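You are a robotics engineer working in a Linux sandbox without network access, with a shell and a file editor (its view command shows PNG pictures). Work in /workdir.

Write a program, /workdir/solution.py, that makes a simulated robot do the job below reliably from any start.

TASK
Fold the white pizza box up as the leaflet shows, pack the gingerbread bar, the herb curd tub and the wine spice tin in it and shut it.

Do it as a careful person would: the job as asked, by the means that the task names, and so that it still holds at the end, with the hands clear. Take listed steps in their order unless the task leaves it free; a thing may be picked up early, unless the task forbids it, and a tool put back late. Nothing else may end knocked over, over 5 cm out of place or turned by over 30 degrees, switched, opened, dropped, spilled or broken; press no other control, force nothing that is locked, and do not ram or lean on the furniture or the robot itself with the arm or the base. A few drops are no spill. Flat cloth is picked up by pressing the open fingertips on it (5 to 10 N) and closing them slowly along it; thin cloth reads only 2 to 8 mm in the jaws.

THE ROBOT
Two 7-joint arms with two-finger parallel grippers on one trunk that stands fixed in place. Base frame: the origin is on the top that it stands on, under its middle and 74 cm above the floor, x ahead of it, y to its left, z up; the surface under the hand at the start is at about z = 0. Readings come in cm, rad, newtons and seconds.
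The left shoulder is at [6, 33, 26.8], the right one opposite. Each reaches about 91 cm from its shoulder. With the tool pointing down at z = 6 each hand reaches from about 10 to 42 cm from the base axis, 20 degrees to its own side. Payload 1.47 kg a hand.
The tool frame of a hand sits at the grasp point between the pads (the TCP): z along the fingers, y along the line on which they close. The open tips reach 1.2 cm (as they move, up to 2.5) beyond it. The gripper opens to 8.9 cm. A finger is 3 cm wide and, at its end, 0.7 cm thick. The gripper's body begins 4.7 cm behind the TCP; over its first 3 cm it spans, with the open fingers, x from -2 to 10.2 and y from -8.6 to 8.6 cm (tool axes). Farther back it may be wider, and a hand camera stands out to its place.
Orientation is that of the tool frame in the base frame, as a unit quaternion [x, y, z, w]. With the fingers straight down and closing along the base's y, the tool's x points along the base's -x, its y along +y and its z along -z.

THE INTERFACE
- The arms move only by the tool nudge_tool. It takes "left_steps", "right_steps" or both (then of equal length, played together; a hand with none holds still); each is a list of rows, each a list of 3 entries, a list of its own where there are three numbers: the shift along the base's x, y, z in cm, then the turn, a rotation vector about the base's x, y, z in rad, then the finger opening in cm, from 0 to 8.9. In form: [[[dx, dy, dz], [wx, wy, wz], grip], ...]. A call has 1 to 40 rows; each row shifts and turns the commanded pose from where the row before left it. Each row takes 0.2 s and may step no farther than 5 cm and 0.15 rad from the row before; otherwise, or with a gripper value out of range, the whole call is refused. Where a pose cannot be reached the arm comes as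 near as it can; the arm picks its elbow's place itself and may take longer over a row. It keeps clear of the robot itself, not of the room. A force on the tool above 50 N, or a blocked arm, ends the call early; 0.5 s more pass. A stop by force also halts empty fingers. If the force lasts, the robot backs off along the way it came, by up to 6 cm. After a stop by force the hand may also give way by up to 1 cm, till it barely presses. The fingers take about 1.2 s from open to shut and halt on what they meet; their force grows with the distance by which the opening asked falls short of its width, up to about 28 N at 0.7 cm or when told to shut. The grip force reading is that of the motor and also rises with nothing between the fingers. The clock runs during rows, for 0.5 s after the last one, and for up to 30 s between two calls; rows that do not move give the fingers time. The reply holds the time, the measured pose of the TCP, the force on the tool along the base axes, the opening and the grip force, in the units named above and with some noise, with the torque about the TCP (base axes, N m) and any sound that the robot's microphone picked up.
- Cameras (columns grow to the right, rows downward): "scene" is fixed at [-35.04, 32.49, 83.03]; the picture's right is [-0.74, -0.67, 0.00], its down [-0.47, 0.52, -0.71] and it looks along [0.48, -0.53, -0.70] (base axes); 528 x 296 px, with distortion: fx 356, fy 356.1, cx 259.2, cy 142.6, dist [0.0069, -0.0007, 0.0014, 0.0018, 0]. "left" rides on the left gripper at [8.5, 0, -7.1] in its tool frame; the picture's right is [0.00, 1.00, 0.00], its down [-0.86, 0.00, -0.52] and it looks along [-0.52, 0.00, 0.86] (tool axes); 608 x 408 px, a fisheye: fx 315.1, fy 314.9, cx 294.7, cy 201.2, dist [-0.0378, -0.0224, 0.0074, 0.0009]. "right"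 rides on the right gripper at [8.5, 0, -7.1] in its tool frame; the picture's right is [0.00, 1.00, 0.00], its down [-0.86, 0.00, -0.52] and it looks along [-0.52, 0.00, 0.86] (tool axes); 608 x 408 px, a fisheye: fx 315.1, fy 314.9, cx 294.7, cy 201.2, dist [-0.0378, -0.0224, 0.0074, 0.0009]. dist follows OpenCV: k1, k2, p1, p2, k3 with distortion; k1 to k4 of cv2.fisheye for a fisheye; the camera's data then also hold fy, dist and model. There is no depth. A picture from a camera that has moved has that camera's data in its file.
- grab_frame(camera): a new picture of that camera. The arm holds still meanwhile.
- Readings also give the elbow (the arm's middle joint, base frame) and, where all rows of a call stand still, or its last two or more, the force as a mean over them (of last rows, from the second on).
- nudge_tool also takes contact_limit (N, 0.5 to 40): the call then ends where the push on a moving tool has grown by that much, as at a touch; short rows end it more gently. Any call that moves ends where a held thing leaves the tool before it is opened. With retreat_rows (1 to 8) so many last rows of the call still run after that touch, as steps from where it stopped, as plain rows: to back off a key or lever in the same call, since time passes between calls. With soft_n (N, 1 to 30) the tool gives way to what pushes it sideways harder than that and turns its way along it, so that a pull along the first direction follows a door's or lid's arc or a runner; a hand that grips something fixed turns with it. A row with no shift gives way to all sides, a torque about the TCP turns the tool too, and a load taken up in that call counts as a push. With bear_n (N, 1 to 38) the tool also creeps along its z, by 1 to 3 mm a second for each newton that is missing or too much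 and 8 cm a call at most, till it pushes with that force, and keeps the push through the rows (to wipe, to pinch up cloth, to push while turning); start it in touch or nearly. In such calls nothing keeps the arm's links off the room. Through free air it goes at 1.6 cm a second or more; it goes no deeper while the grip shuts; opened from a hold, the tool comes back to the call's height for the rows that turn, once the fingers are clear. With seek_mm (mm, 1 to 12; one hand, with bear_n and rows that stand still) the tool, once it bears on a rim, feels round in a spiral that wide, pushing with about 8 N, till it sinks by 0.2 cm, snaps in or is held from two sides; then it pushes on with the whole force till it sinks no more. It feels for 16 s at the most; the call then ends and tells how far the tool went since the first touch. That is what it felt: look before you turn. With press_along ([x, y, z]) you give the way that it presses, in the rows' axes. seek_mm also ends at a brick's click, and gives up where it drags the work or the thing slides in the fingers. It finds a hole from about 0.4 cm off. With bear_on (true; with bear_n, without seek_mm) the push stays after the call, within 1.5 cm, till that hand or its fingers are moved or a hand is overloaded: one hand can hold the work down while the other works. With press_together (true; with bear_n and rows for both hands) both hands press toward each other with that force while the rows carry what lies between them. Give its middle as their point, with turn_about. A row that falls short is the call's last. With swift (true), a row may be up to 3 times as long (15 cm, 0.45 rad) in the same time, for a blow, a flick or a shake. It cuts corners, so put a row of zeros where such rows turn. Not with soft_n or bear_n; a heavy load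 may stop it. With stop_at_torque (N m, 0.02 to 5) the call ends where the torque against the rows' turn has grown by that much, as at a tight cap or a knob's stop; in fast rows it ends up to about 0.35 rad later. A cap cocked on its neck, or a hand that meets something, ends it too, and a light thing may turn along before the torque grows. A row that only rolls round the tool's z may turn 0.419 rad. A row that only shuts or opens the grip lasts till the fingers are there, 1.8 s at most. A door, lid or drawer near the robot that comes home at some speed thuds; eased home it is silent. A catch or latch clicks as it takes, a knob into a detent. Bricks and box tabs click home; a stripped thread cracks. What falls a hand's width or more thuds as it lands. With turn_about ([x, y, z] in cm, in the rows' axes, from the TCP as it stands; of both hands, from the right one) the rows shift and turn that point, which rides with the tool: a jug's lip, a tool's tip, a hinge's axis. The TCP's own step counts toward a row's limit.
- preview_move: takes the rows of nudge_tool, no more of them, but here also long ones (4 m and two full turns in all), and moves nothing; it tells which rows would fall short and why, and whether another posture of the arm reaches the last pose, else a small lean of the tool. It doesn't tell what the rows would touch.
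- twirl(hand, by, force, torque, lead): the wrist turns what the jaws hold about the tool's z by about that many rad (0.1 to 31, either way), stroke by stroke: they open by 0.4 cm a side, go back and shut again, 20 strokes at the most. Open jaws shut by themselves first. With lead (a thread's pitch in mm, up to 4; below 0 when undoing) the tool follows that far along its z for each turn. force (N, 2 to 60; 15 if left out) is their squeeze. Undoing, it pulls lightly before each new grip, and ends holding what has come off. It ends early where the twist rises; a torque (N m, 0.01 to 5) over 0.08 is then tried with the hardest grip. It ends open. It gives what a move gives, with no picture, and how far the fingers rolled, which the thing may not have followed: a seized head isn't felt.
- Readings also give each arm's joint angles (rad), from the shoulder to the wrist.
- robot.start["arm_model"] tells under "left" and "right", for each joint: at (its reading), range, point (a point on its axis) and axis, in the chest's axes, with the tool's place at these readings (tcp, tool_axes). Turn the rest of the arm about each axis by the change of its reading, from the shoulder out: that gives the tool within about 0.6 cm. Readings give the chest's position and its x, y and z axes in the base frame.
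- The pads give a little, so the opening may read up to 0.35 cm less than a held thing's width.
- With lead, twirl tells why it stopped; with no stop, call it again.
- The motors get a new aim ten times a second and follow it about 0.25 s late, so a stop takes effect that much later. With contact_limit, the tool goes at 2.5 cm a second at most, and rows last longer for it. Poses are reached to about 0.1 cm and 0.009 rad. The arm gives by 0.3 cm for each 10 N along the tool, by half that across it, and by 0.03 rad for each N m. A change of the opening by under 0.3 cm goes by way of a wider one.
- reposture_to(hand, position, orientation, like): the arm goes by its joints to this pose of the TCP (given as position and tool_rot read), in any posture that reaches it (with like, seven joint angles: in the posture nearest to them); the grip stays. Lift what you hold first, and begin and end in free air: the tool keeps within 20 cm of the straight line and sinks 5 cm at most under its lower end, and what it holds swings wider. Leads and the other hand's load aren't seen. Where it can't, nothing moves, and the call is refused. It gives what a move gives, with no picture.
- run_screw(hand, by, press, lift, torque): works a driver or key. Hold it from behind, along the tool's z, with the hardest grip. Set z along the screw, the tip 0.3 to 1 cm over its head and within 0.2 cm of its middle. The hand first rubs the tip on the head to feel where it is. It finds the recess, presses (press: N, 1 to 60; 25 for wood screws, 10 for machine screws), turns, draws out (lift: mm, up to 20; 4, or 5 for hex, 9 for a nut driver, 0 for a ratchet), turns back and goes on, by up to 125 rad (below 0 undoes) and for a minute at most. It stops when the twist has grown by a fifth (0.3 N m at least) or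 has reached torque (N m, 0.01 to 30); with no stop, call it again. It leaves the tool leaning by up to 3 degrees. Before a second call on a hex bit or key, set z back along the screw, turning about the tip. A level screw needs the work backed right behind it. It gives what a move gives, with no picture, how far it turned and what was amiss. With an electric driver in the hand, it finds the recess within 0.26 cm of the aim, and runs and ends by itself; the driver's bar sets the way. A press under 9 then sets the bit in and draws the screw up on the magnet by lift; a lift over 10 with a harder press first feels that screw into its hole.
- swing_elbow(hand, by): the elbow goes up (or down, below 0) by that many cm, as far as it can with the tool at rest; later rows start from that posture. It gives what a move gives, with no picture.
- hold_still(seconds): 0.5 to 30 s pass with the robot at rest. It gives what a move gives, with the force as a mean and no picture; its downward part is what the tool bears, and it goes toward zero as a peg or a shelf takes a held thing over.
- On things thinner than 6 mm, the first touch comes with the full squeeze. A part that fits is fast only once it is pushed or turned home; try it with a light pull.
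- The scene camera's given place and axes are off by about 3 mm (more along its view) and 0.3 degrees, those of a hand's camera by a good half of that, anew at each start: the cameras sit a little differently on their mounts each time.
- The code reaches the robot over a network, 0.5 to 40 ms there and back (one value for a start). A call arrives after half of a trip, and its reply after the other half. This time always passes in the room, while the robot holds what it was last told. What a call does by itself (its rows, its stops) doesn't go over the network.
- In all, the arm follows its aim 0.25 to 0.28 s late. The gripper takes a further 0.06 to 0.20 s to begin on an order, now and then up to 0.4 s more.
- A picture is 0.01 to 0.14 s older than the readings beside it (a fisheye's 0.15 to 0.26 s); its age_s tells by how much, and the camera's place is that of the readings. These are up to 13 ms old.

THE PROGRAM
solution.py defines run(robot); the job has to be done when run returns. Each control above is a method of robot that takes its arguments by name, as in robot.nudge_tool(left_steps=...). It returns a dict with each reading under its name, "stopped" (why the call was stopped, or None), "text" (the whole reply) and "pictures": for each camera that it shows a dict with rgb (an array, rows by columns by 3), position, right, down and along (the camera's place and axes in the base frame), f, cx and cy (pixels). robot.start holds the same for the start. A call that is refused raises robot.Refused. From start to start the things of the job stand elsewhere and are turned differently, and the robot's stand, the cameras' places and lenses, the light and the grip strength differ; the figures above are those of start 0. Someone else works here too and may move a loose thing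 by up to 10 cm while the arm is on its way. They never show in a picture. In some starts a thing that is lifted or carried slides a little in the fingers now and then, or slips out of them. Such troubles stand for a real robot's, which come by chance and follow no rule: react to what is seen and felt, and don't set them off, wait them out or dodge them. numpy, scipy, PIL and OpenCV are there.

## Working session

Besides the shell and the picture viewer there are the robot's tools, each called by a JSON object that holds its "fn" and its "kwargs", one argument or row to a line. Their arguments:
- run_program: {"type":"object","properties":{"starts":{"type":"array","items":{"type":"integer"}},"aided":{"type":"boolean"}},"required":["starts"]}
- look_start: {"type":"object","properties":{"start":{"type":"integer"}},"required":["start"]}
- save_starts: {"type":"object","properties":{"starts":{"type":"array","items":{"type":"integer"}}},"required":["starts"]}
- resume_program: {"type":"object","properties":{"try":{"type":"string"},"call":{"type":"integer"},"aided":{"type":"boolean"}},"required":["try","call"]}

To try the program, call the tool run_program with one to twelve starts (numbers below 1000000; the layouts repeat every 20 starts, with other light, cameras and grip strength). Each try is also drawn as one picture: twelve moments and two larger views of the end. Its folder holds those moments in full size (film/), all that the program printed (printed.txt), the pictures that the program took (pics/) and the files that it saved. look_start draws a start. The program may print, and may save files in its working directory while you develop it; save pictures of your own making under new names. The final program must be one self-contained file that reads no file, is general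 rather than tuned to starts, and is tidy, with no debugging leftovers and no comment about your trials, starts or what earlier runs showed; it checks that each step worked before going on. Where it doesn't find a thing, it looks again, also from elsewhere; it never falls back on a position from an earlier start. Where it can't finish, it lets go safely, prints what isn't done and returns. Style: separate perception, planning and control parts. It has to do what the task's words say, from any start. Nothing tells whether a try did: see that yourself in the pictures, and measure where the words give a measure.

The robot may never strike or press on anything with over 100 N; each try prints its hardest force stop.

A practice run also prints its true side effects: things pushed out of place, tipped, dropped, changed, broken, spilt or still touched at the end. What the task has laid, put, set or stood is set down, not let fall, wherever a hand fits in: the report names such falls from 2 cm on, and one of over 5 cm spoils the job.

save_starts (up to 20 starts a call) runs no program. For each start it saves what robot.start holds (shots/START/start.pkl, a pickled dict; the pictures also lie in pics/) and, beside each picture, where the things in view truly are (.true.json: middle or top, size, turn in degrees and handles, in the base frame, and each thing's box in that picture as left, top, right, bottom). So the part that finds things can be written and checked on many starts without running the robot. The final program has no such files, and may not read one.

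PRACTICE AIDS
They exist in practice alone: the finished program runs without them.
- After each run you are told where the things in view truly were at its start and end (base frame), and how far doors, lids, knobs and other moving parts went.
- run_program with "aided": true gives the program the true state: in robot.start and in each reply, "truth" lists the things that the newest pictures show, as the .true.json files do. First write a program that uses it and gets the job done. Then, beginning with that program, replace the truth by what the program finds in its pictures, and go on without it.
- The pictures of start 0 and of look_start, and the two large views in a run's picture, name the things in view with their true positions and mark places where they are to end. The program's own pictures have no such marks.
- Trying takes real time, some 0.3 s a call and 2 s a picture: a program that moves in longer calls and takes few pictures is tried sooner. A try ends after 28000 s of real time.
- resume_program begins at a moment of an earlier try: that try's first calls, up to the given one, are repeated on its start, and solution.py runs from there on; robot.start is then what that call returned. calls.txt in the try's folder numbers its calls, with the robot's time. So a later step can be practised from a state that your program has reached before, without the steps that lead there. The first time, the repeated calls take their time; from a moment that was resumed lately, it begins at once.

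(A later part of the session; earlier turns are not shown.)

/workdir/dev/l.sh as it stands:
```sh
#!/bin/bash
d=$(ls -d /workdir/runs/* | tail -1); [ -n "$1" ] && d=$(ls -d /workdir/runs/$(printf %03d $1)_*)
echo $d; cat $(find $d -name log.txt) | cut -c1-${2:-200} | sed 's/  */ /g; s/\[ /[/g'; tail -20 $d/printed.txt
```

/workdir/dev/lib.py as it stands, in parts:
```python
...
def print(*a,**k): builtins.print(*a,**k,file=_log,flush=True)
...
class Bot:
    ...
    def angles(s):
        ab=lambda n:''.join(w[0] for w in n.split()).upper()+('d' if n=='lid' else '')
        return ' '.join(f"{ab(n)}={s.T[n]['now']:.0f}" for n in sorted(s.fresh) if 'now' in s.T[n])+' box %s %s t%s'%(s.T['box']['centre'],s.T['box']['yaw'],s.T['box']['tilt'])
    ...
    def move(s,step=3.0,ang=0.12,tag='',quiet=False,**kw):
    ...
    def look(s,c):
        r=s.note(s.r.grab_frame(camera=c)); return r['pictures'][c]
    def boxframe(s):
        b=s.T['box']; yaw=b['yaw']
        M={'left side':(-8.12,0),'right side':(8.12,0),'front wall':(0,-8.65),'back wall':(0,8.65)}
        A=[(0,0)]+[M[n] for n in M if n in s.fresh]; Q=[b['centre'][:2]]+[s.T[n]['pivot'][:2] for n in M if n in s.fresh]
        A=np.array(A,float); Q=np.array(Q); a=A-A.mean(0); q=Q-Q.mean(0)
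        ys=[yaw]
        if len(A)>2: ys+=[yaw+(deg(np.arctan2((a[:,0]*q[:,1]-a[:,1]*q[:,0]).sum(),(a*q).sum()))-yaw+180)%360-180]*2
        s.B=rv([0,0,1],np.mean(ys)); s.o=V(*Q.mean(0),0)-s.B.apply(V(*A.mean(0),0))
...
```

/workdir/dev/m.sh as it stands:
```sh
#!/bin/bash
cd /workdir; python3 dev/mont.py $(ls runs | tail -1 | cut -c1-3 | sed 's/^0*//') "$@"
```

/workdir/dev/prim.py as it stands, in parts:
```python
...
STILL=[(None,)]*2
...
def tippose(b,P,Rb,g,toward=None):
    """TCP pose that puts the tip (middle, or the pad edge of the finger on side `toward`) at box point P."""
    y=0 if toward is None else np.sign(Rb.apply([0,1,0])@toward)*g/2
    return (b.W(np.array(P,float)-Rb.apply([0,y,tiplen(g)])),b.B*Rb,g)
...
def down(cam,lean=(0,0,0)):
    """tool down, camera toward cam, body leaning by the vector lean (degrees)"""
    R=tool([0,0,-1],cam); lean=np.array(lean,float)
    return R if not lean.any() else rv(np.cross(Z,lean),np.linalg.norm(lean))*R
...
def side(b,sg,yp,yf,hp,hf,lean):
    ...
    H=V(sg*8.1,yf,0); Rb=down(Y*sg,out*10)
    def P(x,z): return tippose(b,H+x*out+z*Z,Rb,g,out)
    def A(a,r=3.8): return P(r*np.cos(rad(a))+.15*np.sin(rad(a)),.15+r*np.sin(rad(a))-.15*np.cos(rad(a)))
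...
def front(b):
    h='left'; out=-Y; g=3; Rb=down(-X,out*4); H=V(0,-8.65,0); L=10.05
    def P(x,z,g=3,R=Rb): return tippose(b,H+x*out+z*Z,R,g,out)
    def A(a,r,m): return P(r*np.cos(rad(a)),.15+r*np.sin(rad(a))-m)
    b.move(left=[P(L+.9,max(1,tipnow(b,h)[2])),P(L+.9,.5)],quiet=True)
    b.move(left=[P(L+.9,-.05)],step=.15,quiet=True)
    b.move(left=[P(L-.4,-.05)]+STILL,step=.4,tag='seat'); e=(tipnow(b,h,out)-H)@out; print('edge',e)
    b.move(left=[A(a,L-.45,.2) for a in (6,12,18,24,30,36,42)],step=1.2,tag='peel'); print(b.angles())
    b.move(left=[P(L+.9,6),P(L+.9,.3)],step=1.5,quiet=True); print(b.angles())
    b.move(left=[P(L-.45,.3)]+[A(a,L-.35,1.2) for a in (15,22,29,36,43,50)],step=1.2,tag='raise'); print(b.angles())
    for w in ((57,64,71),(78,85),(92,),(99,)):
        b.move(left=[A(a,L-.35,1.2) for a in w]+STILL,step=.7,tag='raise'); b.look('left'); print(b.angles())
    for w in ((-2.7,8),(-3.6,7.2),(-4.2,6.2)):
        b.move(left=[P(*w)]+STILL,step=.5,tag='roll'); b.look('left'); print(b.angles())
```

```bash
cd /workdir; dev/l.sh "" 260; dev/m.sh .8 3 -6 -5 -4 -3 -2 -1
```

```text
/workdir/runs/025_start1
#4 seat l [0.03 -17.32 2.61] e0.36 F [-2.5 -8.1 7.2] w 3.12 | o [4. 1. 20.] 
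edge 10.085000006174445
#5 peel l [0.1 -17.12 3.66] e5.92 F [-0.4 -0.3 -0.8] w 2.98 | o [0. 1. 3.] STOP ['stopped in row 3 (left hand): the held thing left the tool; the commanded pose is now the measured one']
BW=0 FW=0 IW=1 LBE=55 LFE=56 LLW=0 LS=62 Ld=-0 RBE=56 RFE=57 RS=61 WT=1 box [20.7, -6.4, 0.2] -176.0 t0
BW=0 FW=-0 IW=1 LBE=55 LFE=56 LLW=0 LS=62 Ld=-0 RBE=56 RFE=57 RS=61 WT=0 box [20.7, -6.4, 0.2] -176.0 t0
#7 raise l [0.05 -13.58 8.95] e0.06 F [-0.6 1. -0.7] w 2.98 | o [1. 0. 3.] 
BW=0 FW=0 IW=0 LBE=55 LFE=56 LLW=0 LS=62 Ld=-0 RBE=56 RFE=57 RS=61 WT=-0 box [20.7, -6.4, 0.2] -176.0 t0
#8 raise l [0.01 -10.66 10.6 ] e0.20 F [-1.4 1. 0.1] w 2.98 | o [-0. 2. 4.] 
BW=0 FW=0 IW=0 LBE=55 LFE=56 LLW=0 LS=62 Ld=-0 RBE=56 RFE=57 RS=61 WT=-0 box [20.7, -6.4, 0.2] -176.0 t0
#10 raise l [-0.01 -8.32 11.07] e0.19 F [0.1 0.2 -0.2] w 2.98 | o [-0. 0. 4.] 
BW=0 FW=0 IW=0 LBE=55 LFE=56 LLW=0 LS=62 Ld=-0 RBE=56 RFE=57 RS=61 WT=-0 box [20.7, -6.4, 0.2] -176.0 t0
#12 raise l [0.1 -7.1 11.19] e0.15 F [-0.4 0.1 0.2] w 2.98 | o [-0. 1. 4.] 
BW=0 FW=0 IW=0 LBE=55 LFE=56 LLW=0 LS=62 Ld=-0 RBE=56 RFE=57 RS=61 WT=-0 box [20.7, -6.4, 0.2] -176.0 t0
#14 raise l [0.08 -5.91 11.1 ] e0.12 F [0.2 0.2 -0.6] w 2.98 | o [0. 0. 5.] 
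BW=0 FW=0 IW=0 LBE=55 LFE=56 LLW=0 LS=62 Ld=-0 RBE=56 RFE=57 RS=61 WT=-0 box [20.7, -6.4, 0.2] -176.0 t0
#16 roll l [0.02 -4.77 10.49] e0.17 F [0.3 -0.1 -0.7] w 2.98 | o [0. 1. 4.] 
BW=0 FW=0 IW=0 LBE=55 LFE=56 LLW=0 LS=62 Ld=-0 RBE=56 RFE=57 RS=61 WT=-0 box [20.7, -6.4, 0.2] -176.0 t0
#18 roll l [0.02 -3.89 9.61] e0.23 F [-0.1 0.7 -0.1] w 2.98 | o [0. 1. 4.] 
BW=0 FW=0 IW=0 LBE=55 LFE=56 LLW=0 LS=62 Ld=-0 RBE=56 RFE=57 RS=61 WT=-0 box [20.7, -6.4, 0.2] -176.0 t0
#20 roll l [-0.04 -3.27 8.75] e0.16 F [-0.1 -0.2 0.2] w 2.98 | o [1. 1. 4.] 
BW=0 FW=0 IW=0 LBE=55 LFE=56 LLW=0 LS=62 Ld=-0 RBE=56 RFE=57 RS=61 WT=-0 box [20.7, -6.4, 0.2] -176.0 t0
6 pictures
```

View /workdir/tmp/a.png

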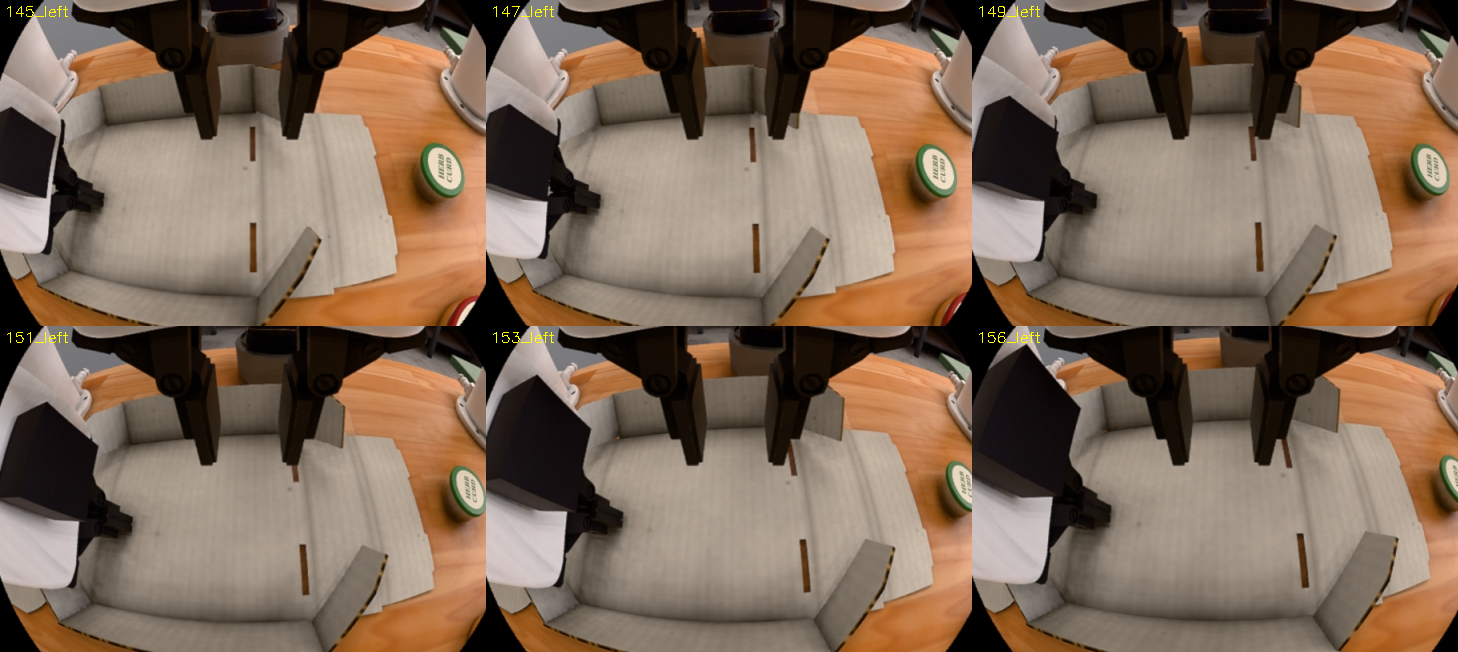

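```bash
cd /workdir
sed -i "s/h='left'; out=-Y; g=3; Rb=down(-X,out\*4)/h='left'; out=-Y; g=5; Rb=down(-X,out*6.5)/; s/def P(x,z,g=3,R=Rb)/def P(x,z,g=5,R=Rb)/; s/P(L+.9,-.05)/P(L+.9,.03)/; s/P(L-.4,-.05)/P(L-.45,.03)/" dev/prim.py
python3 - <<'E'
s=open('/workdir/dev/prim.py').read()
s=s.replace("""    b.move(left=[P(L+.9,6),P(L+.9,.3)],step=1.5,quiet=True); print(b.angles())
""","""    b.move(left=[P(L+.9,6),P(L+.9,.3)],step=1.5,quiet=True); print(b.angles())
    Rb=down(-X,out*4)
    def P(x,z): return tippose(b,H+x*out+z*Z,Rb,2,out)
    b.move(left=[P(L+.9,.3)]+STILL,quiet=True)
""").replace("def P(x,z,g=5,R=Rb): return tippose(b,H+x*out+z*Z,R,g,out)","def P(x,z): return tippose(b,H+x*out+z*Z,Rb,g,out)")
s=s.replace("return tippose(b,H+x*out+z*Z,Rb,2,out)","return tippose(b,H+x*out+z*Z,Rb,2 if z>6 else 5,out)")
open('/workdir/dev/prim.py','w').write(s)
E
cat dev/lib.py dev/prim.py - > solution.py <<'E'
def run(robot):
    b=Bot(robot); b.look('left'); b.boxframe()
    front(b)
E
```

```text
(no output)
```

{"fn": "resume_program", "kwargs": {
  "try": "023_start1",
  "call": 102,
  "aided": true
}}

```text
start 1: the program ran to its end; ended at 212 s after 22 calls; force stops 0; side effects: pbox is still touched; picture: runs/026_start1/film.png
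truly, at the start (base frame, cm): white pizza box middle [16.6, -8.4, 0.2], turned -174.0 degrees; gingerbread bar middle [33.4, -47.8, 1.0], turned 51.0 degrees; white pizza box inside top [16.7, -8.6, 0.3], turned -174.0 degrees; herb curd tub middle [19.0, 18.1, 1.3], turned 158.0 degrees; wine spice tin middle [33.4, 19.9, 1.1], turned -19.0 degrees; leaflet middle [49.8, -11.4, 13.3], turned -93.0 degrees; white pizza box left front ear middle [26.0, 3.9, 0.2], turned to -0.0 degrees (shut 90.0, open 0.0); white pizza box left lid wing middle [28.4, -29.2, 0.2], turned to 0.0 degrees (shut 90.0, open 0.0); white pizza box left back ear middle [28.3, -18.2, 0.2], turned to 0.0 degrees (shut 90.0, open 0.0); white pizza box left side middle [27.1, -7.3, 0.2], turned to 0.0 degrees (shut 90.0, open 0.0); white pizza box lid middle [18.9, -29.9, 0.2], turned to 0.0 degrees (shut 90.0, open 0.0); white pizza box back wall middle [17.8, -19.4, 0.2], turned to -0.0 degrees (shut 90.0, open 0.0); white pizza box lid flap middle [19.9, -39.9, 0.2], turned to 0.0 degrees (shut 90.0, open 0.0); white pizza box front wall middle [15.5, 2.6, 0.2], turned to -0.0 degrees (shut 90.0, open 0.0); white pizza box wall top middle [15.2, 5.4, 0.2], turned to -0.0 degrees (shut 90.0, open 0.0); white pizza box inner wall middle [14.9, 8.0, 0.2], turned to 0.0 degrees (shut 90.0, open 0.0)
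truly, at the end (base frame, cm): white pizza box middle [20.7, -6.3, 0.1], turned -176.0 degrees; white pizza box inside top [20.7, -6.4, 0.3], turned -176.0 degrees; herb curd tub middle [19.0, 18.5, 1.3], turned 159.0 degrees; wine spice tin middle [33.4, 19.9, 1.1], turned -19.0 degrees; white pizza box back wall middle [21.5, -17.3, 0.2], turned to 0.2 degrees (shut 90.0, open 0.0); white pizza box left back ear middle [28.7, -15.6, 3.3], turned to 55.2 degrees (shut 90.0, open 0.0); white pizza box right back ear middle [14.0, -16.6, 3.3], turned to 56.5 degrees (shut 90.0, open 0.0); white pizza box left side middle [29.9, -5.6, 2.3], turned to 62.2 degrees (shut 90.0, open 0.0); white pizza box right front ear middle [12.8, 3.1, 3.5], turned to 57.3 degrees (shut 90.0, open 0.0); white pizza box left front ear middle [27.1, 4.1, 3.4], turned to 56.5 degrees (shut 90.0, open 0.0); white pizza box front wall middle [19.9, 4.8, 0.2], turned to 0.6 degrees (shut 90.0, open 0.0); white pizza box right side middle [11.4, -6.9, 2.3], turned to 60.9 degrees (shut 90.0, open 0.0); white pizza box wall top middle [19.7, 7.5, 0.2], turned to -0.7 degrees (shut 90.0, open 0.0); white pizza box lid middle [22.2, -27.9, 0.2], turned to -0.2 degrees (shut 90.0, open 0.0); white pizza box inner wall middle [19.5, 10.2, 0.2], turned to -0.5 degrees (shut 90.0, open 0.0); white pizza box left lid wing middle [31.8, -27.5, 0.2], turned to 0.0 degrees (shut 90.0, open 0.0)
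truly, parts that move: white pizza box left front ear turns from 90 (shut) to 0 (open) degrees: -0 at the start, -0 to 56.5 on the way, 56.5 at the end; white pizza box left lid wing turns from 90 (shut) to 0 (open) degrees: 0 at the start, 0 to 0 on the way, 0 at the end; white pizza box left back ear turns from 90 (shut) to 0 (open) degrees: 0 at the start, 0 to 55.2 on the way, 55.2 at the end; white pizza box left side turns from 90 (shut) to 0 (open) degrees: 0 at the start, 0 to 62.2 on the way, 62.2 at the end; white pizza box lid turns from 90 (shut) to 0 (open) degrees: 0 at the start, -0.2 to 0 on the way, -0.2 at the end; white pizza box back wall turns from 90 (shut) to 0 (open) degrees: -0 at the start, -0 to 0.2 on the way, 0.2 at the end; white pizza box lid flap turns from 90 (shut) to 0 (open) degrees: 0 at the start, 0 to 0 on the way, 0 at the end; white pizza box front wall turns from 90 (shut) to 0 (open) degrees: -0 at the start, -0 to 0.7 on the way, 0.6 at the end
```

```bash
cd /workdir; dev/l.sh "" 260; dev/m.sh .8 3 -6 -5 -4 -3 -2 -1
```

```text
/workdir/runs/026_start1
#4 seat l [0.06 -16.37 2.55] e0.35 F [-0. -7.6 6.3] w 5.12 | o [4. 1. 20.] 
edge 10.048179947449638
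#5 peel l [0.07 -13.49 8.94] e0.10 F [-0.3 -0.4 -0.9] w 4.94 | o [3. 3. 21.] 
BW=0 FW=1 IW=-0 LBE=55 LFE=56 LLW=0 LS=62 Ld=-0 RBE=56 RFE=57 RS=61 WT=-1 box [20.7, -6.3, 0.1] -176.0 t0
BW=0 FW=1 IW=-0 LBE=55 LFE=56 LLW=0 LS=62 Ld=-0 RBE=56 RFE=57 RS=61 WT=-1 box [20.7, -6.3, 0.1] -176.0 t0
#8 raise l [0.02 -14.2 8.88] e0.16 F [-0. -0.4 0.2] w 1.98 | o [4. 1. 21.] 
BW=0 FW=1 IW=-0 LBE=55 LFE=56 LLW=0 LS=62 Ld=-0 RBE=56 RFE=57 RS=61 WT=-1 box [20.7, -6.3, 0.1] -176.0 t0
#9 raise l [0.05 -11.06 10.71] e0.09 F [0.2 0.5 0.6] w 1.98 | o [3. 1. 21.] 
BW=0 FW=1 IW=-0 LBE=55 LFE=56 LLW=0 LS=62 Ld=-0 RBE=56 RFE=57 RS=61 WT=-1 box [20.7, -6.3, 0.1] -176.0 t0
#11 raise l [0.12 -8.68 11.24] e0.13 F [-0.6 0.4 -0.3] w 1.98 | o [3. 2. 20.] 
BW=0 FW=1 IW=-0 LBE=55 LFE=56 LLW=0 LS=62 Ld=-0 RBE=56 RFE=57 RS=61 WT=-1 box [20.7, -6.3, 0.1] -176.0 t0
#13 raise l [0.09 -7.6 11.24] e0.15 F [0.1 -0.2 0.6] w 1.98 | o [3. 2. 21.] 
BW=0 FW=1 IW=-0 LBE=55 LFE=56 LLW=0 LS=62 Ld=-0 RBE=56 RFE=57 RS=61 WT=-1 box [20.7, -6.3, 0.1] -176.0 t0
#15 raise l [0.03 -6.39 11.03] e0.12 F [0.1 0.1 0.2] w 1.98 | o [3. 2. 20.] 
BW=0 FW=1 IW=-0 LBE=55 LFE=56 LLW=0 LS=62 Ld=-0 RBE=56 RFE=57 RS=61 WT=-1 box [20.7, -6.3, 0.1] -176.0 t0
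#17 roll l [0.05 -5.24 10.52] e0.13 F [0.1 0.4 0.8] w 1.98 | o [2. 1. 20.] 
BW=0 FW=1 IW=-0 LBE=55 LFE=56 LLW=0 LS=62 Ld=-0 RBE=56 RFE=57 RS=61 WT=-1 box [20.7, -6.3, 0.1] -176.0 t0
#19 roll l [0.08 -4.3 9.74] e0.12 F [-0.1 0. 0.2] w 1.98 | o [3. 1. 20.] 
BW=0 FW=1 IW=-0 LBE=55 LFE=56 LLW=0 LS=62 Ld=-0 RBE=56 RFE=57 RS=61 WT=-1 box [20.7, -6.3, 0.1] -176.0 t0
#21 roll l [0.03 -3.74 8.78] e0.12 F [-0.7 -0.3 0.4] w 1.98 | o [3. 1. 20.] 
BW=0 FW=1 IW=-0 LBE=55 LFE=56 LLW=0 LS=62 Ld=-0 RBE=56 RFE=57 RS=61 WT=-1 box [20.7, -6.3, 0.1] -176.0 t0
6 pictures
```

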